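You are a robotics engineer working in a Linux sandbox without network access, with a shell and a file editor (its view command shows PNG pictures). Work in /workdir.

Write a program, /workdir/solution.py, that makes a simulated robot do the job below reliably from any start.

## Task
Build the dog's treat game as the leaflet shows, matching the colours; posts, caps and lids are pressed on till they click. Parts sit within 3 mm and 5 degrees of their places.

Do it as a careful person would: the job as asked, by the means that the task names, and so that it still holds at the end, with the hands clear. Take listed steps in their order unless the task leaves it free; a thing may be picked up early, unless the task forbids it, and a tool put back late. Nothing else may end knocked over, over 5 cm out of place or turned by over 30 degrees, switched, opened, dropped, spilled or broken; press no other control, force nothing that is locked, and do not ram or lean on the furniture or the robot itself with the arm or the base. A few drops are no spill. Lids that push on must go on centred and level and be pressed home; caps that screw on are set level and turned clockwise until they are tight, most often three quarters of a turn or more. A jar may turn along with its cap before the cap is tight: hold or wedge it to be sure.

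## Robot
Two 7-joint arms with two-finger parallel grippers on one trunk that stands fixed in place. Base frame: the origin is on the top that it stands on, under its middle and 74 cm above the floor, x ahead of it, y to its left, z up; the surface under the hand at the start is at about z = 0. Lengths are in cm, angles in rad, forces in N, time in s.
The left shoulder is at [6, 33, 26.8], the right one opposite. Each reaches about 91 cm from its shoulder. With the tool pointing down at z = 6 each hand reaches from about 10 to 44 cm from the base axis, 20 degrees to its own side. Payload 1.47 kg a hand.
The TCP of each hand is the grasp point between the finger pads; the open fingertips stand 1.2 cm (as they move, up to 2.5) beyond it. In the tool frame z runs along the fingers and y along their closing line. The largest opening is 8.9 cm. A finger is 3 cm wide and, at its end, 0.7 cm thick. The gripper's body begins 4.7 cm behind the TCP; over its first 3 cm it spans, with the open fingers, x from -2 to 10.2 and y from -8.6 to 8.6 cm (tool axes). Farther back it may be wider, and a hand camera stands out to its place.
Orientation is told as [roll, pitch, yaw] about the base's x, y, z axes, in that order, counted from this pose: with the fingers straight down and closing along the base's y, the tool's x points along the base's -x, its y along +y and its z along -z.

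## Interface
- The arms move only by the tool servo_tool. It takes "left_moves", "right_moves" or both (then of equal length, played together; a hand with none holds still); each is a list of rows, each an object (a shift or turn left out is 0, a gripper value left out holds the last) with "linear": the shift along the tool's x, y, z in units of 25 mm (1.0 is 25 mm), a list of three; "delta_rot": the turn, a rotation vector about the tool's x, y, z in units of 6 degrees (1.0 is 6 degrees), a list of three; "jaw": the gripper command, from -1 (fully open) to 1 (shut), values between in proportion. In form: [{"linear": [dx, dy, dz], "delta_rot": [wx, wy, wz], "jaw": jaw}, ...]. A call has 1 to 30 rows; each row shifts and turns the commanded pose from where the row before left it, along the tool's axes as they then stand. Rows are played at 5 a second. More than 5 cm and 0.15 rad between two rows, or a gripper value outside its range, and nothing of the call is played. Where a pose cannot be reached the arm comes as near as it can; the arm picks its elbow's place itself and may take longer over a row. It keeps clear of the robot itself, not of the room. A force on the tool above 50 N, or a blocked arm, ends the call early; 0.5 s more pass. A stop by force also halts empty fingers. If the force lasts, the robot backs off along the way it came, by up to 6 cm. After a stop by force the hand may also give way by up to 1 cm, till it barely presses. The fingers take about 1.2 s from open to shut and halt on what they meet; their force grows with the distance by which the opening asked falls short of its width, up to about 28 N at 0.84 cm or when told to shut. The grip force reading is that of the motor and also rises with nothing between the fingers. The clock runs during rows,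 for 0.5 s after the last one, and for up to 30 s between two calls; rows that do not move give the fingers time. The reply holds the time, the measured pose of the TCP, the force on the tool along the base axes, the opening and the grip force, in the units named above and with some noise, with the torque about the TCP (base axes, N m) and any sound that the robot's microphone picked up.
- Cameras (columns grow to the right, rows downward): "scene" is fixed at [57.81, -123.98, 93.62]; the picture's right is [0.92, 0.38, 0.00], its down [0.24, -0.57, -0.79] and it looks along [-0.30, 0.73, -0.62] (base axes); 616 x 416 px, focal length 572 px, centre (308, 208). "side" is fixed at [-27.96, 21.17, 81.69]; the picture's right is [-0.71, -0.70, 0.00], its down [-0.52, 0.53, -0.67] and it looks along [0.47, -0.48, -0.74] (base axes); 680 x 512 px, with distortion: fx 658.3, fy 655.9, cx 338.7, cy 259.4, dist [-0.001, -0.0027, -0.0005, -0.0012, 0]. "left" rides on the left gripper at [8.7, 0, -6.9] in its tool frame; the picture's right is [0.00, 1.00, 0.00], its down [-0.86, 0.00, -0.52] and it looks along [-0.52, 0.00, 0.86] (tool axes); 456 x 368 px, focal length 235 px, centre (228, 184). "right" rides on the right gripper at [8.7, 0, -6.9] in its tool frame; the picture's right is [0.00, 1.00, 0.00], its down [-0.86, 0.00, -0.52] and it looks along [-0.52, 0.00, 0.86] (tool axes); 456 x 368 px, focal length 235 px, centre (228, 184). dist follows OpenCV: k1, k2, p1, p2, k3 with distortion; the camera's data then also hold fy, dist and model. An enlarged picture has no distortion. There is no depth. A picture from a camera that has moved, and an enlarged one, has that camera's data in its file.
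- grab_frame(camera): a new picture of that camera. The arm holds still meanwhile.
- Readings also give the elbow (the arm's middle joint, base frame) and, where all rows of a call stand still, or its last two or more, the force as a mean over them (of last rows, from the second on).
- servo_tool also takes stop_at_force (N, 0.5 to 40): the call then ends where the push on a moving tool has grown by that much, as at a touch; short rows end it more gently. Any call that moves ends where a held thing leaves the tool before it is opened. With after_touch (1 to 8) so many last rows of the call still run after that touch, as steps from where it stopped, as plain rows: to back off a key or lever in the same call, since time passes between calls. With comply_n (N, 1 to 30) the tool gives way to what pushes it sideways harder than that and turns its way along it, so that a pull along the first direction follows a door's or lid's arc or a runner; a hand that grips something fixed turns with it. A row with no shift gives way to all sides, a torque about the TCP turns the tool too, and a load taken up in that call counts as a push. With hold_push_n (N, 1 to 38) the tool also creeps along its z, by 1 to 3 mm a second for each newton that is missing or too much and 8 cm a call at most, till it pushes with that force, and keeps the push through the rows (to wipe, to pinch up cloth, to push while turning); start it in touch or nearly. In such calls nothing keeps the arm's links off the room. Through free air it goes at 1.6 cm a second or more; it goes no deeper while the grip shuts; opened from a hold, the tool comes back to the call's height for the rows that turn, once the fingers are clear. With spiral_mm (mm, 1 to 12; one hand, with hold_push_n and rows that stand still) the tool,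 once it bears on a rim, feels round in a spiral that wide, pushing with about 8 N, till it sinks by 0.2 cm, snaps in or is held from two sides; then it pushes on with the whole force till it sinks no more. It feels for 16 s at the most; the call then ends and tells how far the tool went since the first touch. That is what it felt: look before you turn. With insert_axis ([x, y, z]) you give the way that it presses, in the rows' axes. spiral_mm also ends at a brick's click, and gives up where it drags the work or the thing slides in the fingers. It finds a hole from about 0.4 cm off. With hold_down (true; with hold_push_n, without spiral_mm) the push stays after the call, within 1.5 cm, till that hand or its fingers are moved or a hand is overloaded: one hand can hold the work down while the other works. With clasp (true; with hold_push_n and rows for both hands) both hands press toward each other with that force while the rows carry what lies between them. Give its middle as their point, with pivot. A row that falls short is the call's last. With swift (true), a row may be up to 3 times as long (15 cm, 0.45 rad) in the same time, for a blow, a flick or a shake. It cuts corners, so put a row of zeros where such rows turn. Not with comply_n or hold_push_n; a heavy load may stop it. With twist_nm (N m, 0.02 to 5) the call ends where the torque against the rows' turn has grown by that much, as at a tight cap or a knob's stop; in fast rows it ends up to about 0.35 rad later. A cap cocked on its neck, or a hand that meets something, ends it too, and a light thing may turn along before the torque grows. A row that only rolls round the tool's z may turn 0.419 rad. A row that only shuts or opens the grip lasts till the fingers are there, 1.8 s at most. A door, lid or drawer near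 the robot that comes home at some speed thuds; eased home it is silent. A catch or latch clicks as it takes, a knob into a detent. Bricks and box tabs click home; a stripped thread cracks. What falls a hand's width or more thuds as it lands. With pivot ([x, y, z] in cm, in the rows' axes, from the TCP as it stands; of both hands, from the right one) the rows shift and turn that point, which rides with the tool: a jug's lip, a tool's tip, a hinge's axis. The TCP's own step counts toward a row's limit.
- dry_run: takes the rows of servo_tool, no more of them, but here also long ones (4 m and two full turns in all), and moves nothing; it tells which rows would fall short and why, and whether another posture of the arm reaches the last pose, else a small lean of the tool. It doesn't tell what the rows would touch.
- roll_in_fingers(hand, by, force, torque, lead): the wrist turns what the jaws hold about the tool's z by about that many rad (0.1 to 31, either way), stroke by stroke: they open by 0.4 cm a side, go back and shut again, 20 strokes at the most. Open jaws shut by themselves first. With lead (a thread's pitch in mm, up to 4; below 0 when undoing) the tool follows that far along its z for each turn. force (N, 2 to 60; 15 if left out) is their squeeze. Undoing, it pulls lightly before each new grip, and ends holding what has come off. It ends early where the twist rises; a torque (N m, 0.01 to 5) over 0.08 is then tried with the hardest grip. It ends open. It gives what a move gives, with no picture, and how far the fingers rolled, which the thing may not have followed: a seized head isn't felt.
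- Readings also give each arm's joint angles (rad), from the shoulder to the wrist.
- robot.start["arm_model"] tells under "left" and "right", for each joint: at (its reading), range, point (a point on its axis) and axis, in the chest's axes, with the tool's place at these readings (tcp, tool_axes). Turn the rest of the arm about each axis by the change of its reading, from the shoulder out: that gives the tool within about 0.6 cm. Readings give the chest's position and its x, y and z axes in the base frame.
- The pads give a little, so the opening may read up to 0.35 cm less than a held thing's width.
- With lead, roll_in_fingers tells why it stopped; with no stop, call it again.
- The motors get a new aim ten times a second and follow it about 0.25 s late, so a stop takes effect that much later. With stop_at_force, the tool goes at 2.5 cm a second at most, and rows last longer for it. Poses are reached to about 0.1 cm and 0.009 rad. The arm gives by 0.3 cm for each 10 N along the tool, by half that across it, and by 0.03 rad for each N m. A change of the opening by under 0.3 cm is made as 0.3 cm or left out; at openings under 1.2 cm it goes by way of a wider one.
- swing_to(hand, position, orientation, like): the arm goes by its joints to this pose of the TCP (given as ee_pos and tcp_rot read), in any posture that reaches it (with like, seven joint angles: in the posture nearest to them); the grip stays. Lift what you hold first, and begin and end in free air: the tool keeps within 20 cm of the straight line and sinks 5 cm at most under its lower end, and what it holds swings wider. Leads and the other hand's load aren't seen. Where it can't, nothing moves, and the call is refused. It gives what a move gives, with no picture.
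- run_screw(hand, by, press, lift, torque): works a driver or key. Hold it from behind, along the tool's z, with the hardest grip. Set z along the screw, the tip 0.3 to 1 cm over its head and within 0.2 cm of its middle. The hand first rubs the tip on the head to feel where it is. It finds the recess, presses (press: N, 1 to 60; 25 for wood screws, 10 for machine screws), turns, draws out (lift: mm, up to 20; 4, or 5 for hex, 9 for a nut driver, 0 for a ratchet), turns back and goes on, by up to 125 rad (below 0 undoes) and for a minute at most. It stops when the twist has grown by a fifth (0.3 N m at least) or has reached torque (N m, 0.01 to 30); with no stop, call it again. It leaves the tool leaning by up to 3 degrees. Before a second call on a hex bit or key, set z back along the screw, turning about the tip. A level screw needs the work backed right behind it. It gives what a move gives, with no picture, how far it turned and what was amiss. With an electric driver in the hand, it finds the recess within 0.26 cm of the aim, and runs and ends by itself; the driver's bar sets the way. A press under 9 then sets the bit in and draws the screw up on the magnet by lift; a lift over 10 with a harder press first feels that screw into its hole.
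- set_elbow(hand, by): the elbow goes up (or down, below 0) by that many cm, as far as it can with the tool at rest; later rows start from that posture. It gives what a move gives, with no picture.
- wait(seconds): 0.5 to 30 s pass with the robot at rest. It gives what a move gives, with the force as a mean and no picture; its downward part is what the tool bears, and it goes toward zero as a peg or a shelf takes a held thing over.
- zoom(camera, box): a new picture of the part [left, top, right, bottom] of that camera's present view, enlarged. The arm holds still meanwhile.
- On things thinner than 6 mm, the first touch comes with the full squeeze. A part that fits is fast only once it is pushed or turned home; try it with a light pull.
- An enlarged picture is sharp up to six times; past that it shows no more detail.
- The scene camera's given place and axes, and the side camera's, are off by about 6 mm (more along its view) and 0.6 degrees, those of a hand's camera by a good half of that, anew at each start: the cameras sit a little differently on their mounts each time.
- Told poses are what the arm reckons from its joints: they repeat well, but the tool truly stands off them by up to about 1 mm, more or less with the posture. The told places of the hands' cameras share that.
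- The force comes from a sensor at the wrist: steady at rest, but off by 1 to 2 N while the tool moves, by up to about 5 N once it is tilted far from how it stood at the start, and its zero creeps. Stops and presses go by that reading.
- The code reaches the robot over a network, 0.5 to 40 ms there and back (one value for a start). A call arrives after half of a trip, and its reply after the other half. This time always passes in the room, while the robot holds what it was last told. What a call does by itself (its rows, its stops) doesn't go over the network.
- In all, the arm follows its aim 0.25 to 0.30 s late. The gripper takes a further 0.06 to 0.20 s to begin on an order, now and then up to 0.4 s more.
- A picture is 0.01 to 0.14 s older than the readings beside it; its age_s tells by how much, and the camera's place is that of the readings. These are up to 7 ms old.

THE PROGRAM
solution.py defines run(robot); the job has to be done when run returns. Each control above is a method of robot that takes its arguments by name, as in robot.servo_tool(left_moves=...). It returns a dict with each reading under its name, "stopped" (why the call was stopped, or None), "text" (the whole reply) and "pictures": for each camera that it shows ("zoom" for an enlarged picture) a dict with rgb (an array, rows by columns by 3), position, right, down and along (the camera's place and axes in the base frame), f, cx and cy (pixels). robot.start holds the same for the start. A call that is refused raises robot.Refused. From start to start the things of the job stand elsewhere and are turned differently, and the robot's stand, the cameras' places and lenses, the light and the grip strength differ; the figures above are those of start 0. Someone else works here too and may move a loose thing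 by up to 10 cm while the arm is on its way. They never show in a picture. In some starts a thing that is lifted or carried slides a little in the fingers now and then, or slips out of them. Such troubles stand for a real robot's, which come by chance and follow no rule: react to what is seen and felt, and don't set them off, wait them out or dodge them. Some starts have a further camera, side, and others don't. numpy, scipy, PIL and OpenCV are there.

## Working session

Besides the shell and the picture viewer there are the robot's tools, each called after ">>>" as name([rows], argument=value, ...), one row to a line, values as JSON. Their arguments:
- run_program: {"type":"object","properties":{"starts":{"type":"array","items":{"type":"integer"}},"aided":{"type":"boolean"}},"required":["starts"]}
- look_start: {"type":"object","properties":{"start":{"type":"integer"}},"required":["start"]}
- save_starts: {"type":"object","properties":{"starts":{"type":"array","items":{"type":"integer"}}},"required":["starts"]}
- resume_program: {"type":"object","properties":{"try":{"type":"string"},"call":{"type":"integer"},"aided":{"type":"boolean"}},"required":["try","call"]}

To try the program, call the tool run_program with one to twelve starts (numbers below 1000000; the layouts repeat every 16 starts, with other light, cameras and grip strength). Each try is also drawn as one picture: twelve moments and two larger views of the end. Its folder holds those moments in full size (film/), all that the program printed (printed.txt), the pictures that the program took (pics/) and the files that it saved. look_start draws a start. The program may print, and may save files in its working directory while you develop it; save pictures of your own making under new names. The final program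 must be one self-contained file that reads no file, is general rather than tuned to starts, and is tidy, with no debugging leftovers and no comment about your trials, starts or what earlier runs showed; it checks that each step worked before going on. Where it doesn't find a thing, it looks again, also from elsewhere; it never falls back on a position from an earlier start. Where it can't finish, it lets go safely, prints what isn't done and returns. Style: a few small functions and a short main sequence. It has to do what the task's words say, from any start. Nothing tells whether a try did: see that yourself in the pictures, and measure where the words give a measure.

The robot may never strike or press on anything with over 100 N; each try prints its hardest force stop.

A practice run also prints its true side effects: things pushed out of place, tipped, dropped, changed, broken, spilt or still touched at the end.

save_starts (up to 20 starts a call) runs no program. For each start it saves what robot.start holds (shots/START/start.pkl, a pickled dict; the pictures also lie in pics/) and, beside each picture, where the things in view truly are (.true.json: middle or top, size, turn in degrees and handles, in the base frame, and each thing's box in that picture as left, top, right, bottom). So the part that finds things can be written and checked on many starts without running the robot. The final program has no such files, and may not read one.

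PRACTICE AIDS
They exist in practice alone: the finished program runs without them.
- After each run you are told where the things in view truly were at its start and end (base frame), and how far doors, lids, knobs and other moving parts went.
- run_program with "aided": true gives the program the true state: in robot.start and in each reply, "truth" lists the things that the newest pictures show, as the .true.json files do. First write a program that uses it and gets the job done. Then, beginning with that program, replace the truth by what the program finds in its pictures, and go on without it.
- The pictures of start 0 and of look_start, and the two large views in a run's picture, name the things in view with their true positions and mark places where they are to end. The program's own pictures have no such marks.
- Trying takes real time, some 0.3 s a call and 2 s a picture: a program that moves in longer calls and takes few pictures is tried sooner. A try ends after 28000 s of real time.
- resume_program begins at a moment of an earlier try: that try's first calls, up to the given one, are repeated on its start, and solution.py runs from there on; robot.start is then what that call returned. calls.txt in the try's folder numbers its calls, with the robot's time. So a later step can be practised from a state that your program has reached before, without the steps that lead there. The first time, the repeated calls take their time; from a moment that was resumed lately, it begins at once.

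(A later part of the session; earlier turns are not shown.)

```bash
cd /workdir && ls && wc -l src/*.py && cat src/a_geometry.py src/b_kit.py
```

```text
dev
pics
runs
shots
solution.py
src
src_old
src_v1
src_v2
start0
   85 src/a_geometry.py
  178 src/b_kit.py
  264 src/c_vision.py
  171 src/d_arm.py
  196 src/e_bench.py
  129 src/f_plan.py
  293 src/g_steps.py
 1316 total
"""Builds the dog's treat game: posts, tubes, caps, lids and cups, in the leaflet's order.

Lengths are in cm, angles in rad. A pose is a 4 x 4 matrix.
"""
from dataclasses import dataclass
from functools import lru_cache
from itertools import product

import cv2
import numpy as np
from numpy.linalg import inv, norm
from scipy.optimize import least_squares
from scipy.spatial import ConvexHull
from scipy.spatial.transform import Rotation


# ---------------------------------------------------------------- geometry

def pose(position=(0, 0, 0), turn=(0, 0, 0)):
    """The pose with this position and this rotation vector."""
    T = np.eye(4)
    T[:3, :3], T[:3, 3] = Rotation.from_rotvec(turn).as_matrix(), position
    return T


def shift(x=0., y=0., z=0.):
    return pose((x, y, z))


def turn(x=0., y=0., z=0.):
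    return pose(turn=(x, y, z))


def turn_of(T):
    return Rotation.from_matrix(T[:3, :3]).as_rotvec()


def heading_of(direction):
    return np.arctan2(direction[1], direction[0])


def moved(T, points):
    return np.asarray(points) @ T[:3, :3].T + T[:3, 3]


def unlike(A, B):
    """How much two poses differ: 1 for 15 cm, or for 20 degrees."""
    return norm((A - B)[:3, 3]) / 15 + norm((A - B)[:3, :3]) / 0.5


def wrap(angle):
    return (angle + np.pi) % (2 * np.pi) - np.pi


def box(xs, ys, zs):
    return np.array(list(product(xs, ys, zs)), float)


def lathe(*rings, n=36):
    """Points on circles about z, each given as (radius, height)."""
    a = np.arange(n) * 2 * np.pi / n
    return np.vstack([np.c_[r * np.cos(a), r * np.sin(a), np.full(n, z)] for r, z in rings])


def faces_of(points):
    """The planes that bound the points' convex hull."""
    return np.unique(ConvexHull(points).equations.round(3), axis=0)


def outside(faces, points):
    """How far each point lies outside each plane."""
    return points @ faces[:, :3].T + faces[:, 3]


def hides(faces, eye, points):
    """Whether that convex solid is in the way from the eye to each point."""
    a, b = outside(faces, eye), outside(faces, points)
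    crossing = a / (a - b + 1e-12)
    return np.where(a >= b, crossing, 0).max(1) < np.minimum(np.where(a < b, crossing, 1).min(1), 1)


def hand_pose(position, heading, tilt=0.):
    """Fingers down, the camera's side toward heading; tilt leans the fingers that way."""
    return pose(position, (0, 0, heading)) @ turn(x=np.pi) @ turn(y=tilt)



# ---------------------------------------------------------------- the kit and the hand
# A part's frame has its origin in the middle of its foot, z up and x along its slot or pins.
# The board's x runs along the row of sockets.

SOCKETS = {'red': -9.6, 'yellow': 0., 'blue': 9.6}
SOCKET_ROW, WELL_ROW, BOARD_TOP = 4., -4.2, 2.7


@dataclass
class Kind:
    symmetry: int           # turns about z that leave it the same; 0 for a round one
    width: float = 0.       # between the fingers
    grip: float = 0.        # height down to which the fingertips take it
    seat: float = 0.        # height of its foot in the finished game
    depth: float = 0.       # how far it sinks from the first touch to there
    edge: float = 0.        # from its axis to the edge that goes in first; below 0 if it goes over its mate
    hover: float = 0.       # from this far above, the camera sees it and its place apart
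    press_gap: float = 0.   # opening of the fingertips that press it home; 0 if it does not click
    on_side: float = 90.    # its tilt, in degrees, when it has fallen over


KINDS = {
    'board': Kind(1),
    'post': Kind(2, 3.0, 9.0, 0.9, 1.8, 2.12, 12., 1.3),
    'tube': Kind(2, 4.4, 6.6, 4.1, 2.65, 0., 7.5),
    'cap': Kind(4, 3.8, 0.25, 11.7, 1.2, -2.2, 6.5, 1.3),
    'lid': Kind(0, 5.0, 0.25, 13.05, 1.05, -2.25, 8.5, 2.2),
    'cup': Kind(0, 1.86, 3.3, 1.9, 0.8, 2.5, 11., on_side=115.),
}


@dataclass
class Piece:
    """A convex solid, or a hole in one, whose outline is looked for in the pictures."""
    corners: np.ndarray
    colour: str
    hole: bool = False
    shows: tuple = (True, False)    # whether it shows on a standing thing (True), on a lying one (False)


def square(half, *heights):
    return box((-half, half), (-half, half), heights)


def board_pieces(colour):
    pieces = [Piece(box((-14.5, 14.5), (-8.5, 8.5), (0.3, BOARD_TOP)), colour)]
    for name, x in SOCKETS.items():
        pieces += [Piece(square(half, BOARD_TOP) + (x, SOCKET_ROW, 0), name, hole)
                   for half, hole in ((2.2, False), (1.56, True))]
    return pieces


def tube_pieces(colour):
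    bosses = [moved(shift(z=6.5) @ turn(y=side * np.pi / 2), lathe((0.8, 2.15), (0.8, 3.1))) for side in (1, -1)]
    return [Piece(lathe((2.2, 0), (2.2, 0.8)), colour), Piece(lathe((2.2, 0), (2.2, 10)), colour, shows=(False,)),
            Piece(lathe((1.93, 10)), colour, hole=True, shows=(True,)),
            *[Piece(corners, colour, shows=(True,)) for corners in (lathe((2.2, 10)), *bosses)]]


SHAPES = {
    'board': board_pieces,
    'post': lambda colour: [Piece(square(1.486, 0.01, 11.99), colour)],
    'tube': tube_pieces,
    'cap': lambda colour: [Piece(square(1.885, 0.01, 1.99), colour)],
    'lid': lambda colour: [Piece(lathe((2.5, 0), (2.5, 1.5)), colour)],
    'cup': lambda colour: [Piece(lathe((2.5, 0), (2.5, 1.2), (1.7, 3.1)), colour),
                           Piece(lathe((0.93, 3), (0.93, 4.6)), colour)],
}


def marks(name):
    """What the outline does not tell: a face's normal, points on a hollow in it and points beside them."""
    if name == 'post':
        cuts = [((0, 0, 1), box((-1.2, -0.9, 0.9, 1.2), [0], [12]))]
        cuts += [((x, 0, 0), box([1.5 * x], [0], (10.4, 10.8, 11.2, 11.6))) for x in (1, -1)]
        return [(normal, np.vstack([cut, cut]), np.vstack([cut + (0, 1, 0), cut - (0, 1, 0)])) for normal, cut in cuts]
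    if name == 'cap':
        ring = np.vstack([moved(turn(z=i * np.pi / 2), box([1], (-0.6, 0, 0.6), [0])) for i in range(4)])
        return [((0, 0, -1), 1.3 * ring, 1.72 * ring)]
    return [((0, 0, -1), lathe((1.95, 0)), lathe((2.36, 0)))] if name == 'lid' else []


class Thing:
    def __init__(self, name, colour, place=None):
        self.name, self.colour, self.kind = name, colour, KINDS[name]
        self.pieces = SHAPES[name](colour)
        self.corners = np.vstack([piece.corners for piece in self.pieces])
        self.middle, self.height = (self.corners.min(0) + self.corners.max(0)) / 2, self.corners[:, 2].max()
        pins = box((-4.5, 4.5), (0,), (6.5,)) if name == 'tube' else self.corners[:0]
        self.faces = faces_of(np.vstack([self.corners, pins]))
        self.place = None if place is None else shift(*place, self.kind.seat)   # on the board
        self.local = self.base = None   # once it is built in, its base is the board and it moves with that
        self.taken_from = None          # its pose when it was last picked up
        self.presses, self.clicked, self.done = 0, False, False

    def __str__(self):
        return self.name if self.name in ('board', 'tube') else f'{self.colour} {self.name}'

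    @property
    def pose(self):
        return self.base.pose @ self.local if self.base else self.local

    @pose.setter
    def pose(self, T):
        self.local = inv(self.base.pose) @ T if self.base else T

    def rest_on(self, base):
        self.base, self.pose = base, self.pose

    def centre(self):
        return moved(self.pose, self.middle)

    def upright(self):
        return self.pose[2, 2] > 0.9

    def lowest(self):
        return moved(self.pose, self.corners)[:, 2].min()

    def rests(self):
        """Poses in which it can lie on the table, with its middle over the origin."""
        tilts = (0, self.kind.on_side, 180)[:3 if self.name == 'cup' else 2]
        poses = [turn(x=np.radians(tilt)) @ shift(*-self.middle) for tilt in tilts]
        return [shift(z=-moved(T, self.corners)[:, 2].min()) @ T for T in poses]

    def settle(self, tolerance):
        """Lays it flat on the table or the board, if it is within that angle of a pose in which it can lie."""
        up = self.pose[2, :3]
        side = np.pi / 2 * round(heading_of(up) / (np.pi / 2)) if self.name in ('post', 'cap') else heading_of(up)
        ups = [moved(turn(z=side) @ turn(y=tilt), (0, 0, 1)) for tilt in np.radians((0, self.kind.on_side, 180))]
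        axis = np.cross(max(ups, key=up.dot), up)
        if norm(axis) < tolerance:
            self.pose = self.pose @ shift(*self.middle) @ turn(*axis) @ shift(*-self.middle)
        level = 0 if self.lowest() < 2 else BOARD_TOP
        if self.lowest() < level + 0.9:
            self.pose = shift(z=level - self.lowest()) @ self.pose

    def hull(self):
        return self.faces @ inv(self.pose)


def parts_in_order():
    sockets = [(colour, (x, SOCKET_ROW)) for colour, x in SOCKETS.items()]
    between = [(x / 2, SOCKET_ROW) for x in SOCKETS.values() if x]
    return ([Thing('post', *socket) for socket in sockets] + [Thing('tube', 'pale', place) for place in between]
            + [Thing('cap', *socket) for socket in sockets] + [Thing('lid', 'orange', place) for place in between]
            + [Thing('cup', 'green', (x, WELL_ROW)) for x in SOCKETS.values()])


def alike(part, T):
    """The poses in which the part would look the same as at T."""
    n = part.kind.symmetry or 24
    return [T @ turn(z=2 * np.pi * i / n) for i in range(n)]


def tip_depth(gap):
    """How far the fingertips stand beyond the TCP."""
    return np.interp(gap, (1.8, 3.8, 5, 6.5, 8.9), (2.5, 2.4, 2.26, 1.97, 1.2))


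def finger_boxes(gap):
    """The fingers as ranges of x, y and z in the tool's frame."""
    y, tip = gap / 2, tip_depth(gap)
    one = [((-1.5, 1.5), (y, y + 0.8), (tip - 1.7, tip)), ((-1.5, 1.5), (y, y + 1.9), (tip - 4.2, tip - 1.7)),
           ((-2, 2), (y, y + 4.2), (-8, tip - 4.7))]
    return one + [(xs, (-ys[1], -ys[0]), zs) for xs, ys, zs in one]


WRIST_POINTS = box((-4, 0, 4), np.linspace(-9.5, 9.5, 7), (-4, 0, 4))


@lru_cache
def hand_points(gap):
    """Points that fill the fingers, the hand's body and its camera."""
    body = [((-6.2, 4), (-6, 6), (-22, -7.7)), ((2, 10.2), (-2.2, 2.2), (-13, -4.7))]
    return np.vstack([box(*(np.linspace(a, b, min(5, int((b - a) / 0.9) + 2)) for a, b in ranges))
                      for ranges in finger_boxes(gap) + body])
```

```bash
cd /workdir && cat src/c_vision.py
```

```text
# ---------------------------------------------------------------- seeing

# Typical values of log(red / green) and log(blue / green).
COLOURS = {
    'grey': [(0, 0), (-0.07, 0.04), (0.04, -0.08), (-0.06, 0.2)],
    'table': [(-0.16, 0.09), (-0.24, 0.17)],
    'wood': [(0.14, -0.24), (0.21, -0.38), (0.28, -0.5)],
    'red': [(0.55, 0.02), (0.95, -0.1)],
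    'orange': [(0.38, -0.33), (0.46, -0.62), (0.56, -0.95)],
    'yellow': [(0.11, -0.6), (0.16, -1.05)],
    'green': [(-0.45, -0.28), (-0.8, -0.52)],
    'blue': [(-0.29, 0.38), (-0.58, 0.54)],
}


def camera_pose(picture):
    axes = np.array([picture['right'], picture['down'], picture['along']]).T
    return pose(picture['position'], Rotation.from_matrix(axes).as_rotvec())


def sample(image, uv):
    uv = np.float32(uv)
    flat = uv.reshape(-1, uv.shape[-2], 2)
    values = [cv2.remap(image, flat[i:i + 30000], None, cv2.INTER_LINEAR) for i in range(0, len(flat), 30000)]
    return np.concatenate(values).reshape(uv.shape[:-1] + image.shape[2:])


class View:
    """A picture with its camera, and each pixel's colour by name."""

    def __init__(self, picture, arm=None):
        self.arm, self.told = arm, camera_pose(picture)
        self.f, self.centre = picture['f'], np.array([picture['cx'], picture['cy']]) - 0.5
        self.rgb = cv2.GaussianBlur(np.float32(picture['rgb']), (0, 0), 0.7)
        self.size = np.array(self.rgb.shape[1::-1])
        log = np.log(self.rgb + 6)
        a, b = log[..., 0] - log[..., 1], log[..., 2] - log[..., 1]
        table = np.hypot(a + 0.19, b - 0.12) < 0.13
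        if table.mean() > 0.2:      # the table's known hue takes out the camera's colour cast
            a, b = a - np.median(a[table]) - 0.2, b - np.median(b[table]) + 0.12
        nearest = np.argmin([np.min([np.hypot(a - p, b - q) for p, q in typical], 0)
                             for typical in COLOURS.values()], 0)
        self.maps = {name: np.float32(nearest == i) for i, name in enumerate(COLOURS)}
        self.maps['pale'] = np.log(self.rgb.min(2) + 10) / 0.3
        fingers = [moved(arm.pose, box(*ranges)) for ranges in finger_boxes(arm.gap + 0.2)] if arm else []
        self.fingers = [faces_of(corners) for corners in fingers]
        self.clear = np.ones(self.size[::-1], np.float32)   # 0 where the fingers hide the scene
        for corners in fingers and [*fingers, np.vstack(fingers[2::3])]:
            cv2.fillConvexPoly(self.clear, self.polygon(corners), 0)

    def camera(self):
        return self.told @ self.arm.mount_error if self.arm else self.told

    def project(self, points):
        q = moved(inv(self.camera()), points)
        return q[..., :2] / np.maximum(q[..., 2:], 0.5) * self.f + self.centre

    def shows(self, uv, margin=3):
        return ((uv > margin) & (uv < self.size - 1 - margin)).all(-1)

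    def sees(self, thing):
        """The share of the thing that is in the picture and not behind the fingers."""
        return sample(self.clear, self.project(moved(thing.pose, thing.corners))).mean()

    def scale(self, point):
        """Pixels for each cm at that point."""
        return self.f / norm(point - self.told[:3, 3])

    def polygon(self, points):
        return cv2.convexHull(np.int32(np.clip(self.project(points), -3e4, 3e4).round()))

    def paint(self, things):
        """For each pixel the number of the colour that these things should give it."""
        image, eye = np.zeros(self.size[::-1], np.uint8), self.told[:3, 3]
        for thing in sorted(things, key=lambda thing: (thing.name != 'board', -norm(thing.centre() - eye))):
            for piece in thing.pieces if thing.name != 'tube' else []:
                number = 0 if piece.hole else list(COLOURS).index(piece.colour)
                cv2.fillConvexPoly(image, self.polygon(moved(thing.pose, piece.corners)), number)
        return image

    def outline(self, thing, others):
        """Yields each piece's colour, the points of its outline that should show, and their outward normals."""
        painted = self.paint([thing, *others])
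        solids = self.fingers + [other.hull() for other in others if norm(other.centre() - thing.centre()) < 30]
        for piece in [piece for piece in thing.pieces if (abs(thing.pose[2, 2]) > 0.7) in piece.shows]:
            uv = self.project(moved(thing.pose, piece.corners))
            order = cv2.convexHull(np.float32(uv), returnPoints=False)[:, 0]
            uv, corners = uv[order], piece.corners[np.r_[order, order[0]]]
            length = np.r_[0, np.cumsum(norm(np.diff(corners, axis=0), axis=1))]
            along = np.arange(0.1, length[-1], max(0.2, length[-1] / 150))
            points = np.column_stack([np.interp(along, length, c) for c in corners.T])
            way = (np.roll(uv, -1, 0) - uv)[np.searchsorted(length, along) - 1]
            normals = way[:, ::-1] * (1, -1) / (norm(way, axis=1)[:, None] + 1e-9) * (-1 if piece.hole else 1)
            placed = moved(thing.pose, points)
            uv = self.project(placed)
            keep = self.shows(uv, 5)
            for faces in solids:
                keep &= ~hides(faces, self.camera()[:3, 3], placed)
            if piece.colour != 'pale':
                beside = np.int32((uv + 3 * normals)[keep].round())
                keep[keep] = painted[beside[:, 1], beside[:, 0]] != list(COLOURS).index(piece.colour)
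            if keep.any():
                yield piece.colour, points[keep], normals[keep]

    def edges(self, uv, normals, colour, reach):
        """Where that colour ends along each normal, within reach pixels, and whether it does."""
        steps = np.arange(-reach - 3, reach + 3.1, 0.5)
        rays = uv[:, None] + normals[:, None] * steps[:, None]
        values = sample(self.maps[colour], rays)
        drop = np.clip(values[:, :-6] - values[:, 6:], 0, None)
        best = np.argmax(np.minimum(drop, 1) * (1 - 0.5 * (steps[3:-3] / (reach + 2)) ** 2) + 0.01 * drop, 1)
        found = drop[np.arange(len(uv)), best] > (0.2 if colour == 'pale' else 0.45)
        rgb = sample(self.rgb, rays)
        contrast, at = norm(rgb[:, 2:] - rgb[:, :-2], axis=2) ** 3, steps[3:-3][best]
        for _ in range(2):
            weights = contrast * (abs(steps[1:-1] - at[:, None]) <= 1.6) + 1e-9
            at = weights @ steps[1:-1] / weights.sum(1)
        return uv + normals * at[:, None], found & self.shows(uv + normals * at[:, None])

    def evidence(self, colour, known, around):
        """For each pixel: 1 where it speaks for a further thing of that colour, -1 where against."""
        maps = self.maps
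        if colour == 'pale':
            scale, pale = self.scale(around), maps['pale']
            usual = cv2.medianBlur(np.uint8(pale * 12), min(int(12 * scale), 250) | 1) / np.float32(12)
            white = np.uint8(pale > np.median(pale[self.clear > 0]) + 1.2)
            _, labels, stats, _ = cv2.connectedComponentsWithStats(white)
            large = cv2.dilate(white * (stats[labels, cv2.CC_STAT_AREA] > 90 * scale ** 2), np.ones((5, 5)))
            paler = (pale - usual) * (maps['table'] + maps['grey']) * (1 - large)
            return np.clip(cv2.dilate(paler, np.ones((3, 3))) * 2 - 0.5, -0.5, 1) * self.clear
        votes = 1.2 * maps[colour] - 0.2 - 0.8 * (maps['table'] + (colour != 'wood') * maps['wood'])
        taken = np.uint8(self.paint(known) == list(COLOURS).index(colour))
        return votes * (cv2.dilate(taken, np.ones((5, 5))) == 0) * self.clear


# How far a thing may be off its expected pose: shifts along x, y and z, and turns about them.
ON_TABLE = (1, 1, 0.05, 0.003, 0.003, 0.3)
ROUGHLY = (1, 1, 0.3, 0.05, 0.05, 0.3)
ANYHOW = (1.5, 1.5, 1.5, 0.3, 0.3, 0.3)
SEATED = (0.1, 0.1, 0.1, 0.015, 0.015, 0.03)
IN_HAND = (0.5, 0.1, 0.3, 0.01, 0.1, 0.02)


def fit(thing, views, others, spread, reach=0.6, axes=np.eye(4), riders=(), camera_spread=()):
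    """Moves the thing till its outline lies on the edges seen; returns the share of it that does.

    The riders move along and count as a part of it. With camera_spread the error in the mounting
    of the views' camera is found too.
    """
    frame, spread = pose(thing.centre(), turn_of(axes)), np.r_[spread, camera_spread]
    start, x, share = inv(frame) @ thing.pose, np.zeros(len(spread)), 0.

    def misses(x):
        thing.pose = frame @ pose(x[:3], x[3:6]) @ start
        if camera_spread:
            views[0].arm.mount_error = pose(x[6:9], x[9:])
        return np.concatenate([((view.project(moved(member.pose, points)) - edges) * normals).sum(1)
                               for view, member, points, normals, edges in seen]) / scales

    def residuals(x):
        miss, soft = misses(x), np.maximum(reach / 5, 0.4 / scales)
        tamed = np.sign(miss) * soft * np.sqrt(np.log1p((miss / soft) ** 2))
        return np.r_[tamed / np.maximum(0.015, 0.3 / scales) * np.sqrt(30 / len(miss)), x / spread]

    for reach in (reach, reach / 2, 0.2, 0.1):
        seen, scales, wanted = [], [], 0
        for view, member in product(views, (thing, *riders)):
            scale = view.scale(member.centre())
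            rest = [other for other in (thing, *others) if other is not member]
            for colour, points, normals in view.outline(member, rest):
                uv = view.project(moved(member.pose, points))
                edges, found = view.edges(uv, normals, colour, max(2, round(reach * scale)))
                seen.append((view, member, points[found], normals[found], edges[found]))
                scales += [scale] * found.sum()
                wanted += len(points)
        if len(scales) < 12:
            return 0.
        scales = np.array(scales)
        x = least_squares(residuals, x, x_scale=spread, max_nfev=25, ftol=1e-4).x
        share = np.sum(abs(misses(x)) < np.maximum(0.06, 1.2 / scales)) / wanted
    return share


def probes(thing, rest):
    """Groups of points on the thing: the colour that should show, the points, and how to sum them up."""
    if thing.name == 'tube':
        wall = lathe((2.07, 10), n=14) if abs(rest[2, 2]) > 0.7 else box((-1.4, 0, 1.4), [0], (2, 4, 6, 8, 9.4))
        pins = box((-3.8, -2.9, -2.4, 2.4, 2.9, 3.8), [0], [6.5])
        return [('pale', points, np.mean) for points in (wall, lathe((1.5, 0.5), n=8), pins)]
    groups = []
    for piece in thing.pieces:
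        middle = piece.corners.mean(0)
        corners = piece.corners[::max(1, len(piece.corners) // 12)] - middle
        if piece.colour == thing.colour:
            points = np.vstack([middle + corners * size for size in (0.85, 0.55, 0.2)])
            groups += [(piece.colour, points, np.mean)] * (3 if thing.name == 'board' else 1)
        elif not piece.hole:
            groups.append((piece.colour, middle + lathe((1.2, 0), (1.9, 0), (2.6, 0), n=8), np.max))
    return groups


def search(thing, views, others, around, radius, rest=np.eye(4), heights=(0,), least=0.2):
    """Yields the likeliest poses of the thing lying like rest at one of these heights, best first."""
    groups = probes(thing, rest)
    votes = [{colour: view.evidence(colour, others, around) for colour in {group[0] for group in groups}}
             for view in views]
    line = np.arange(-radius, radius, 1.2 if thing.name == 'board' else 0.5)
    places = box(line + around[0], line + around[1], heights)
    for other in others:
        places = places[outside(other.hull(), places + (0, 0, 1)).max(1) > 0.8]

    def scores(places, T, groups):
        total, weight = 0., 0.6
        for view, vote in zip(views, votes):
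            for colour, points, sum_up in groups:
                uv = view.project(places[:, None] + moved(T, points))
                total += sum_up(sample(vote[colour], uv), 1) / len(groups)
                weight += sample(view.clear, uv).mean(1) / len(groups)
        return total / weight

    colour, points, _ = groups[0]
    if thing.name != 'tube' or abs(rest[2, 2]) < 0.7:
        points = points.mean(0) + (points - points.mean(0))[::2] * 0.4
    places = places[np.argsort(-scores(places, rest, [(colour, points, np.mean)]))[:500 * min(4, len(heights))]]
    symmetry = thing.kind.symmetry if abs(rest[2, 2]) > 0.7 else 1
    turns = [turn(z=yaw) @ rest for yaw in np.arange(0, 2 * np.pi / symmetry, np.pi / 18)] if symmetry else [rest]
    table = np.array([scores(places, T, groups) for T in turns])
    least = max(least, 0.7 * table.max())
    log('   search', thing, table.max())  #D
    for _ in range(3):
        i, j = np.unravel_index(np.argmax(table), table.shape)
        if table[i, j] > least:
            yield pose(places[j]) @ turns[i]
        table[:, norm(places - places[j], axis=1) < 5] = 0


def fit_best(thing, starts, views, *arguments, **options):
    """Fits the thing from each of these poses and keeps the best; one that is mostly hidden counts less."""
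    results = [(0., thing.pose)]
    for thing.pose in starts:
        share = fit(thing, views, *arguments, **options)
        results.append((share * min(1, max(view.sees(thing) for view in views) / 0.6), thing.pose))
    share, thing.pose = max(results, key=lambda result: result[0])
    return share


def orient(part, views):
    """Of the poses with the same outline, gives the part the one whose slot or hollow is seen where it should be."""
    def score(T):
        total = 0.
        for view, (normal, hollow, solid) in product(views, marks(part.name)):
            ray = view.told[:3, 3] - moved(T, hollow[0])
            uv = view.project(moved(T, [hollow, solid]))
            a, b = np.log(sample(view.rgb, uv).max(2) + 10)
            total += (max(0, T[:3, :3] @ normal @ ray / norm(ray) - 0.1) * sample(view.clear, uv).mean()
                      * (min(np.median(abs(a - b)), 0.3) - 0.08))
        return total

    flip = shift(z=part.height) @ turn(x=np.pi)
    poses = [part.pose @ T for T in (np.eye(4), turn(z=np.pi / 2), flip, flip @ turn(z=np.pi / 2))]
    log('orient', part, np.array([score(T) for T in poses]))  #D
    part.pose = max(poses[:4 if part.name == 'post' else 3], key=lambda T: score(T) + 0.01 * (T is poses[0]))
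```

```bash
cd /workdir && cat src/d_arm.py
```

```text
# ---------------------------------------------------------------- the arms

class Trouble(Exception):
    """A step did not work; it may be tried again after a new look."""


def rows_along(poses, step, bend):
    """Rows of servo_tool that lead through the poses, in whole mm and half degrees as the arm takes them."""
    rows, now = [], poses[0]
    for a, b in zip(poses, poses[1:]):
        change = inv(a) @ b
        n = int(max(norm(change[:3, 3]) / step, norm(turn_of(change)) / bend)) + 1
        for share in np.arange(1, n + 1) / n:
            rest = inv(now) @ a @ pose(change[:3, 3] * share, turn_of(change) * share)
            way, degrees = (rest[:3, 3] * 10).round() / 10, (np.degrees(turn_of(rest)) * 2).round() / 2
            rows.append({'linear': (way / 2.5).tolist(), 'delta_rot': (degrees / 6).tolist()})
            now = now @ pose(way, np.radians(degrees))
    return rows


class Arm:
    REACH = 63.5    # from the shoulder to the wrist
    INWARD = 1.3    # how far it can swing toward the middle and stay well clear of the trunk

    def __init__(self, robot, side):
        self.robot, self.side = robot, side
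        self.sign = 1 if side == 'left' else -1
        self.shoulder = np.array([6., 33. * self.sign, 0.])
        self.mount_error, self.calibrated, self.parked, self.clicks = np.eye(4), False, False, 0
        self.load = self.held = None    # what it holds, and the pose of that in the tool's frame
        self.mishaps = []               # poses at which something went wrong
        self.read(robot.start)

    def read(self, reply):
        def reading(name):
            return np.array(reply[f'{self.side}_{name}'])
        self.pose = pose(reading('ee_pos'), Rotation.from_euler('xyz', reading('tcp_rot')).as_rotvec()) @ turn(y=np.pi)
        self.gap, self.joints = float(reading('finger_gap')), reading('joint angles')
        self.clicks += 'snap' in reply['text']
        log_reply(self, reply)  #D

    def call(self, control, **arguments):
        """Uses one of the robot's controls; returns why it was cut short, if it was."""
        try:
            reply = getattr(self.robot, control)(**arguments)
        except self.robot.Refused as refusal:
            raise Trouble(str(refusal)) from refusal
        self.read(reply)
        if self.load and (self.gap < 1 or 'left the tool' in str(reply['stopped'])):
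            self.load.pose, self.load = pose(self.pose[:3, 3] * (1, 1, 0)), None
            raise Trouble('it slipped out of the fingers')
        if self.load:
            self.load.pose = self.pose @ self.held
        return reply['stopped']

    def play(self, rows, **options):
        self.parked = False
        for i in range(0, len(rows), 30):
            stopped = self.call('servo_tool', **{self.side + '_moves': rows[i:i + 30]}, **options)
            if stopped:
                return stopped

    def move(self, *poses, step=3.5, bend=0.13, **options):
        return self.play(rows_along([self.pose, *poses], step, bend), **options)

    def go(self, *poses, within=0.8, **options):
        """Moves through free air, and makes sure of arriving."""
        stopped = self.move(*poses, **options)
        if stopped or norm((self.pose - poses[-1])[:3, 3]) > within:
            self.fail(poses[-1], stopped or f'the {self.side} hand fell short of its aim')

    def fail(self, T, reason):
        self.mishaps.append(T)
        raise Trouble(reason)

    def grip(self, gap):
        self.play([{'jaw': float(np.clip(1 - 2 * gap / 8.9, -1, 1))}])

    def look(self):
        self.call('wait', seconds=0.6)
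        return View(self.robot.grab_frame(camera=self.side)['pictures'][self.side], self)

    def zoom(self, view, points, margin=0.8):
        """An enlarged picture of these points; view is the camera's present one."""
        uv = np.clip(view.project(points), 0, view.size)
        span = np.ptp(uv, axis=0) + 2 * margin * view.scale(points.mean(0))
        size = view.size * np.clip((span / view.size).max(), 0.2, 1)
        corner = np.clip((uv.min(0) + uv.max(0) - size) / 2, 0, view.size - size)
        reply = self.robot.zoom(camera=self.side, box=[int(v) for v in (*corner, *(corner + size))])
        return View(reply['pictures']['zoom'], self)

    def polar(self, T):
        """Radius, azimuth and height about the shoulder; the wrist's twist; the fingers' lean."""
        x, y, z = T[:3, 3] - self.shoulder
        azimuth = np.arctan2(y, x)
        R = turn(z=-azimuth) @ T @ turn(x=np.pi)
        axis = np.cross((0, 0, 1), R[:3, 2])
        lean = axis * np.arccos(np.clip(R[2, 2], -1, 1)) / max(norm(axis), 1e-9)
        return np.r_[np.hypot(x, y), azimuth, z, turn_of(turn(*-lean) @ R)[2], lean[:2]]

    def from_polar(self, radius, azimuth, z, twist=0., lean_x=0., lean_y=0.):
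        return (pose(self.shoulder, (0, 0, azimuth)) @ pose((radius, 0, z), (lean_x, lean_y, 0))
                @ turn(z=twist) @ turn(x=np.pi))

    def clear_of_trunk(self, azimuth, margin=0.):
        return self.sign * np.clip(self.sign * azimuth, margin - self.INWARD, 2)

    def wrist(self, T):
        """The pose of the wrist's middle joint for this pose of the tool; it turns about its y."""
        W = T @ shift(z=-24.7)
        return W @ turn(z=heading_of((self.shoulder - W[:3, 3])[:2] @ W[:2, :3])) @ shift(x=7.6)

    def stretch(self, T):
        """How far out and how far up from the shoulder the wrist then is."""
        x, y, z = moved(turn(z=-heading_of(T[:3, 3] - self.shoulder)), self.wrist(T)[:3, 3] - self.shoulder)
        return np.sign(x) * np.hypot(x, y), z - 26.8

    def headroom(self, T):
        """How far the hand can rise from this pose."""
        out, up = self.stretch(T)
        return np.sqrt(max(self.REACH ** 2 - out ** 2, 0)) - up

    def strain(self, T):
        """A cost for poses that twist the wrist, stretch the arm, or fold it till the elbow must swing aside."""
        (out, up), twist = self.stretch(T), self.polar(T)[3]
        swing = np.interp(np.hypot(out, up), (10.3, 12, 15), (0.6, 0.35, 0))
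        x, y, _ = moved(T, [(0, 0, -8), (9, 0, -9)]).T     # the hand's body and its camera
        meets_column = any(np.hypot(x - self.shoulder[0], abs(y) - abs(self.shoulder[1])) < (13.8, 10))
        if out < 7 or np.hypot(out, up) < 10.3 or abs(twist) + swing > 2.75 or self.headroom(T) < 15 or meets_column:
            return np.inf
        mishaps = sum(max(0, 2 - unlike(T, old)) for old in self.mishaps)
        return 0.2 * twist ** 2 + 10 * swing + max(0, out - 48) / 10 + 4 * mishaps

    def arc(self, start, goal, height):
        """Poses that lead up to height, or as near as the arm can, round the shoulder and down to goal."""
        a, b = self.polar(start), self.polar(goal)
        if start is self.pose:
            wound = self.sign * self.joints[6]
            a[3] = wound + wrap(a[3] - wound)
        a[2], b[2] = max(a[2], height), max(b[2], height)
        poses = [self.from_polar(*v) for v in np.linspace(a, b, 9)]
        return [shift(z=min(0, self.headroom(T))) @ T for T in poses] + [goal]

    def travel(self, goal, height=32., **options):
        if abs(self.joints[2]) > 0.4:
            self.raise_elbow()
        self.go(*self.arc(self.pose, goal, height), **options)

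    def reaches(self, poses):
        rows = rows_along([self.pose, *poses], step=100, bend=3)
        try:
            return 'every row is in reach' in self.robot.dry_run(**{self.side + '_moves': rows})['text']
        except self.robot.Refused:
            return False

    def raise_elbow(self):
        self.call('set_elbow', hand=self.side, by=30)

    def untangle(self):
        """Swings back to the plain posture if the upper arm or the wrist has turned over."""
        if max(abs(self.joints[[2, 4]])) > 1.7:
            azimuth = self.clear_of_trunk(self.polar(self.pose)[1])
            self.call('swing_to', hand=self.side, position=self.from_polar(38, azimuth, 42)[:3, 3].tolist(),
                      orientation=[0, 0, wrap(azimuth + np.pi)], like=[azimuth, -0.3, 0, 1.6, 0, 1.9, 0])

    def park(self, away_from):
        spots = [self.from_polar(28, azimuth * self.sign, 45) for azimuth in (0.25, 0.7, 1.2)]
        self.travel(next((T for T in spots if norm((T[:3, 3] - away_from)[:2]) > 36), spots[-1]), height=42)
        self.parked = True
```

```bash
cd /workdir && cat src/e_bench.py src/f_plan.py
```

```text
# ---------------------------------------------------------------- what stands where

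CLASH = 30.     # the cost of a pose in which the hand would touch another thing


class Bench:
    """The arms, the kit as last seen, and the pictures that show which space is free."""

    def __init__(self, robot):
        self.robot = robot
        self.arms = [Arm(robot, side) for side in ('left', 'right')]
        self.arm = self.arms[0]     # the one in use
        self.board, self.parts = Thing('board', 'wood'), parts_in_order()
        self.overviews = []

    def others(self, thing):
        return [other for other in (self.board, *self.parts) if other is not thing and other.pose is not None]

    def seat(self, part):
        return self.board.pose @ part.place

    def in_place(self, part, shift_limit, turn_limit):
        errors = [inv(T) @ part.pose @ shift(*part.middle) for T in alike(part, self.seat(part))]
        error = min(errors, key=lambda T: norm(turn_of(T)))
        log('error', part, error[:3, 3] - part.middle, np.degrees(turn_of(error)))  #D
        return (norm(error[:3, 3] - part.middle) < shift_limit
                and norm(turn_of(error)[:3 if part.kind.symmetry else 2]) < turn_limit)

    def use(self, arm):
        for other in self.arms:
            if other is not arm and not other.parked:
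                self.arm = other
                other.park(self.board.centre())
        self.arm = arm
        return arm

    def overview(self, point, aside=0.):
        """A picture of that spot from high above, from so far to the side."""
        def cost(arm):
            distance = arm.polar(pose(point))[0]
            return 0.2 * abs(distance - 36) + max(0, distance - 58) + 8 * arm.parked

        arm = self.use(min(self.arms, key=cost))
        distance, bearing = arm.polar(pose(point))[:2]
        radius, lean = (np.interp(distance, (15, 30, 52, 72), v) for v in ((33, 37, 44, 60), (-0.1, 0.05, 0.45, 0.5)))
        azimuth = arm.clear_of_trunk(bearing, abs(aside) / (radius + 6)) + aside / (radius + 6)
        sideways = distance * np.sin(bearing - azimuth) / 80
        arm.travel(arm.from_polar(radius, azimuth, 36, 0, sideways, -lean), 36, within=np.inf)
        return arm.look()

    def close_ups(self, points):
        """Enlarged pictures of these points from two sides."""
        return [self.arm.zoom(view, points) for view in (self.overview(points.mean(0), aside) for aside in (-17, 17))]

    def fit_board(self, views, spread=ON_TABLE, **options):
        """Finds the board anew near where it was, with the posts and caps that are fast on it."""
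        board = self.board
        board.pose = before = pose((*board.pose[:2, 3], 0), (0, 0, heading_of(board.pose[:, 0])))
        riders = [part for part in self.parts if part.clicked and part.name != 'lid']
        share = fit(board, views, self.others(board), spread, riders=riders, **options)
        log_fit(self, board, views, share)  #D
        if share < 0.55:
            board.pose = before
        return share >= 0.55

    def look_at_board(self):
        view = self.overview(self.board.centre())
        if not self.fit_board([view], spread=ROUGHLY, reach=2):
            self.board.pose = next(search(self.board, [view], [], self.board.centre(), 25), self.board.pose)
            if not self.fit_board([view], spread=ROUGHLY, reach=2):
                raise Trouble('the board was not made out')
        return view

    def calibrate(self, arm):
        """Finds how the hand's camera sits on its mount, from pictures of the board."""
        arm.grip(0)
        views = []
        for x, twist in ((-8, -1.5), (8, -1.5), (0, 0), (8, 1.5), (-8, 1.5)):
            spot = self.board.pose @ shift(x, 2, BOARD_TOP)
            radius, azimuth = arm.polar(spot)[:2]
            arm.travel(arm.from_polar(min(radius, 62), azimuth, 21, twist), 21 if views else 32, within=np.inf)
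            views.append(arm.look())
            views.append(arm.zoom(views[-1], moved(spot, square(5, 0))))
        if not self.fit_board(views, spread=(1, 1, 0.01, 0.001, 0.001, 0.1), reach=1.2,
                              camera_spread=(0.4, 0.4, 0.4, 0.01, 0.01, 0.01)):
            arm.mount_error = np.eye(4)
            raise Trouble('the board is not where it was')
        arm.calibrated = True
        log('mount', arm.mount_error[:3, 3], np.degrees(turn_of(arm.mount_error)))  #D

    def find(self, part, views, around, radius):
        """Looks for a loose part where it was, or standing near by; it keeps its old pose if it is not seen."""
        before, others = part.pose, self.others(part)
        starts = [] if before is None else [before]
        starts += [T @ turn(z=yaw) for T in search(part, views, others, around, radius)
                   for yaw in ((0, 0.5, -0.5) if part.name == 'post' else (0,))]
        views = [view for view in views if view.arm.calibrated] or views
        share = fit_best(part, starts, views, others, ON_TABLE)
        log('find', part, share, None if part.pose is None else part.centre())  #D
        if share < 0.45:
            part.pose = before
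        return share >= 0.45

    def unseen(self, points):
        """Which of these points no overview showed to be free."""
        return sum(sample(view.free, view.project(points)) for view in self.overviews) < 0.5

    def in_the_way(self, points, part):
        """Yields the other things near these points, each with the room that is left."""
        for other in self.others(part):
            near = points[norm(points - other.centre(), axis=1) < norm(other.corners - other.middle, axis=1).max() + 3]
            if len(near):
                yield other, outside(other.hull(), near).max(1).min()

    def crowding(self, arm, T, gap, part):
        """A cost for how near the hand and wrist come to other things, and to space that was not seen to be free."""
        points = np.vstack([moved(T, hand_points(gap)), moved(arm.wrist(T), WRIST_POINTS)])
        if points[:, 2].min() < 0.1:
            return np.inf
        cost = sum(2 * max(0, 1.5 - room) ** 2 + CLASH * (room < 0.2) for _, room in self.in_the_way(points, part))
        points = points[::3]
        unknown = self.unseen(points) & self.unseen(points * (1, 1, 0)) & (points[:, 2] < 30)
        return cost + min(CLASH, 3 * unknown.sum())


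def find_board(bench):
    """Looks out from both hands and from the fixed cameras, turning further till the board shows."""
    robot, board, views = bench.robot, bench.board, []
    for arm in bench.arms:
        arm.move(shift(z=np.clip(34 - arm.pose[2, 3], 0, max(0, arm.headroom(arm.pose)))) @ arm.pose)
        arm.grip(0)
    for azimuth in (0, 0.6, -0.4):
        for bench.arm in bench.arms:
            bench.arm.travel(bench.arm.from_polar(33, azimuth * bench.arm.sign, 45, 0, 0, -0.54), 42)
            bench.arm.raise_elbow()
            views.append(bench.arm.look())
        views += [View(robot.grab_frame(camera=name)['pictures'][name])
                  for name in ('scene', 'side') if name in robot.start['pictures']]
        board.pose = next(search(board, views, [], np.array([35, 0, 0]), 75, least=0.35), None)
        if board.pose is not None:
            return views
    raise Trouble('the board was not found')


def survey(bench):
    """Finds the board and the parts round it."""
    views = find_board(bench)
    views += [bench.overview(moved(bench.board.pose, (x, -4, 0))) for x in (28, -28)]
    views.append(bench.look_at_board())
    bench.calibrate(bench.arm)
    for part in bench.parts:
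        bench.find(part, [view for view in views if view.arm], bench.board.centre(), 60)
    for view in views:
        table = cv2.morphologyEx(view.maps['table'], cv2.MORPH_OPEN, np.ones((5, 5)))
        view.free = np.maximum(table, cv2.dilate(np.float32(view.paint(bench.others(None)) > 0), np.ones((7, 7))))
    bench.overviews = views


def examine(bench, part, view):
    """Makes out from two more sides how the part lies that was glimpsed in this view."""
    views = [view] + bench.close_ups(part.centre() + square(norm(part.corners - part.middle, axis=1).max() + 3, -3, 3))
    others, starts = bench.others(part), [part.pose]
    for rest in part.rests():
        starts += list(search(part, views, others, part.centre(), 6, rest, np.arange(0, 15, 0.9)))[:1]
    starts += [T @ turn(x=lean) for T in starts[1:] for lean in (0.35, -0.35) if part.name != 'tube']
    fit_best(part, starts, views, others, ANYHOW, reach=1.2)
    share = fit(part, views, others, ANYHOW)
    orient(part, views[1:])
    log_fit(bench, part, views, share, part.pose)  #D
    part.settle(0.12)
    return share > 0.45


def locate(bench, part):
    """Looks for a part that may lie anywhere and anyhow: first where it was, then round the board."""
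    bench.arm.grip(0)
    bench.look_at_board()
    part.rest_on(None)
    last = bench.seat(part) if part.pose is None else part.pose
    ring = moved(bench.board.pose, np.vstack([(0, 0, 0), lathe((28, 0), n=6), lathe((50, 0), n=8)]))
    ring = ring[~bench.unseen(ring)]
    for spot in [last[:3, 3] * (1, 1, 0), *sorted(ring, key=lambda spot: norm(spot - last[:3, 3]))]:
        view, others = bench.overview(spot), bench.others(part)
        starts = [T for rest in part.rests() for T in search(part, [view], others, spot, 35, rest, (0, BOARD_TOP, 14))]
        if (fit_best(part, [bench.seat(part), *starts], [view], others, ON_TABLE) > 0.3
                and examine(bench, part, view)):
            break
    else:
        part.pose = last
        raise Trouble('it was not found')
    if bench.in_place(part, *((2, np.inf) if part.clicked else (0.5, 0.1))):
        part.rest_on(bench.board)
    else:
        part.clicked = False


# ---------------------------------------------------------------- planning

@dataclass
class Plan:
    arm: Arm
    grasp: np.ndarray       # the tool's pose at the part
    release: np.ndarray     # the tool's pose at the part's new place
    final: bool             # whether that is its place in the game, or a stop on the table


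def width_of(part):
    """A cup is taken by its knob while it stands, else by its rim."""
    return 5. if part.name == 'cup' and not part.upright() else part.kind.width


def tilt_of(up):
    """The tilt of the hand at which this direction in the tool's frame points up."""
    return np.arctan2(up[0], -up[2])


def lowest_tip(T, gap):
    return moved(T, box(*finger_boxes(gap)[0]))[:, 2].min()


def grasps(part):
    """Yields poses of the tool that take the part, each with a cost."""
    frame, width, grips = part.pose, width_of(part), [part.kind.grip]
    if not part.upright():
        grips = {'post': (9., 4.), 'tube': (7.8, 2.3)}.get(part.name, [0.25])[:1 if frame[2, 2] < -0.7 else 2]
    if frame[2, 2] < -0.7 and part.name != 'cup':
        frame = frame @ shift(z=part.height) @ turn(x=np.pi)
    if part.name in ('post', 'cap'):
        yaws = np.arange(0, 2 * np.pi, np.pi / 2)
    elif part.name == 'tube' and part.upright():
        yaws = [half + off for half in (0, np.pi) for off in (0, 0.3, -0.3)]
    else:
        yaws = np.arange(0, 2 * np.pi, np.pi / 6) + (heading_of(frame[2]) if abs(frame[2, 2]) < 0.99 else 0)
    for grip, yaw, tilt in product(grips, yaws, (0, 0.15, -0.15, 0.3, -0.3, 0.45, -0.52, 0.6, 0.75, 1.05)):
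        T = frame @ turn(z=yaw) @ hand_pose((0, 0, 0), 0)
        angle = wrap(tilt - tilt_of(T[2]))
        if abs(T[2, 1]) > 0.45 or abs(angle) > 2.2:
            continue
        tips = (1.2 * np.sin(angle), 0, grip + 1.4 * abs(np.sin(angle)) + max(0, -np.cos(angle)))
        T = frame @ turn(z=yaw) @ hand_pose(tips, 0, angle) @ shift(z=-tip_depth(width))
        T = shift(z=max(0, part.lowest() + 0.25 - lowest_tip(T, width))) @ T
        askew = abs(np.sin(2 * yaw)) if part.name == 'tube' and part.upright() else 0
        yield T, 10 * abs(tilt) + 10 * abs(T[2, 1]) + 2 * askew + 0.5 * (grips[0] - grip)


def before(grasp):
    return grasp @ shift(z=-9)


def into_game(bench, part, grasp):
    """The poses of the tool that put the part, so grasped, in its place, each with a cost."""
    held = inv(grasp) @ part.pose
    if not part.upright() or abs(tilt_of(held[:, 2])) > 0.8:
        return []
    return [(T @ inv(held), 0) for T in alike(part, bench.seat(part))]


def free_places(bench, part, arm):
    """The best few places on the table where the hand has room to tilt far both ways, each with a cost."""
    seat, places = bench.seat(part)[:3, 3], []
    builder = min(bench.arms, key=lambda other: norm(other.shoulder - seat))
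    for radius, azimuth in product((36, 42, 49), arm.sign * np.arange(-arm.INWARD, 1.7, 0.14)):
        spot = arm.from_polar(radius, azimuth, 0)[:3, 3]
        room = min(outside(other.hull(), spot + (0, 0, 1)).max() for other in bench.others(part))
        if room > 5 and not bench.unseen(spot + lathe((0, 0), (4, 0), (8, 0), n=8)).any():
            cost = (max(0, 10 - room) + 0.05 * norm(spot - part.centre()) + 0.05 * norm(spot - seat)
                    + max(0, norm(spot - builder.shoulder) - 56))
            for twist in (1.3, -1.3, 0)[:3 if radius > 45 else 2]:
                place = arm.from_polar(radius, azimuth, 0, twist)
                tilted = [shift(z=3) @ place @ turn(y=tilt) for tilt in (-0.52, 1.05)]
                more = sum(arm.strain(T) + bench.crowding(arm, T, 7, part) for T in tilted)
                places.append((place, cost + more + abs(twist)))
    return sorted(places, key=lambda place: place[1])[:8]


def onto_table(part, grasp, places):
    """Yields poses of the tool that set the part down, turned toward upright as far as the hand can, with costs."""
    held, now = inv(grasp) @ part.pose, tilt_of(grasp[2])
    needed = wrap(tilt_of(held[:, 2]) - now)
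    for turned in (needed, 0, np.pi / 2, -np.pi / 2):
        tilt, left = now + turned, abs(wrap(needed - turned))
        T = hand_pose((0, 0, 0), 0, tilt)
        height = -moved(T @ held, part.corners)[:, 2].min()
        fall = max(0, 0.15 - height - lowest_tip(T, width_of(part)))
        if -1.1 < tilt < 1.1 and fall < 0.8 and (turned == needed or left < abs(needed) + 0.01 > 0.5):
            for place, cost in places:
                yield shift(z=height + fall) @ place @ turn(y=tilt), cost + 12 * left + 5 * fall + 2 * abs(tilt)


def best_plan(bench, part, final, limit, settled):
    """The way to move the part with the most room and the least strain; once settled, the hand would rather stay."""
    takes = [(cost + arm.strain(T) + 3 * arm.parked - 10 * (settled and unlike(arm.pose, before(T)) < 1), arm, T)
             for T, cost in grasps(part) for arm in bench.arms]
    places = lru_cache(lambda arm: free_places(bench, part, arm))
    best, least, width = None, np.inf, width_of(part)
    for cost, arm, grasp in sorted(takes, key=lambda take: take[0]):
        crowding = max(bench.crowding(arm, T, width + 2, part) for T in (grasp, before(grasp))) if cost < least else limit
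        if crowding < limit:
            for release, more in into_game(bench, part, grasp) if final else onto_table(part, grasp, places(arm)):
                total = cost + crowding + more + arm.strain(release)
                if total < least:
                    total += bench.crowding(arm, release, width + 1, part)
                if total < least:
                    best, least = Plan(arm, grasp, release, final), total
    if best: best.total = least  #D
    return best


def plan_move(bench, part, finals, settled):
    """Plans to take the part to its place or, where no hand can do that, to stand it on a better spot."""
    for limit, final in product((CLASH, np.inf), finals):
        for _ in range(8):
            plan = best_plan(bench, part, final, limit, settled)
            if not plan:
                break
            arm = bench.use(plan.arm)
            way = [*arm.arc(arm.pose, before(plan.grasp), 32), plan.grasp]
            if arm.reaches(way + arm.arc(plan.grasp, plan.release, 30)):
                log('plan', part, arm.side, plan.total, final, arm.polar(plan.grasp), arm.polar(plan.release))  #D
                return plan
            arm.mishaps.append(plan.release if arm.reaches(way) else plan.grasp)
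            log('no reach', arm.side, plan.total, arm.polar(plan.grasp), arm.polar(plan.release), arm.mishaps[-1] is plan.grasp)  #D
    raise Trouble('no hand can move it')
```

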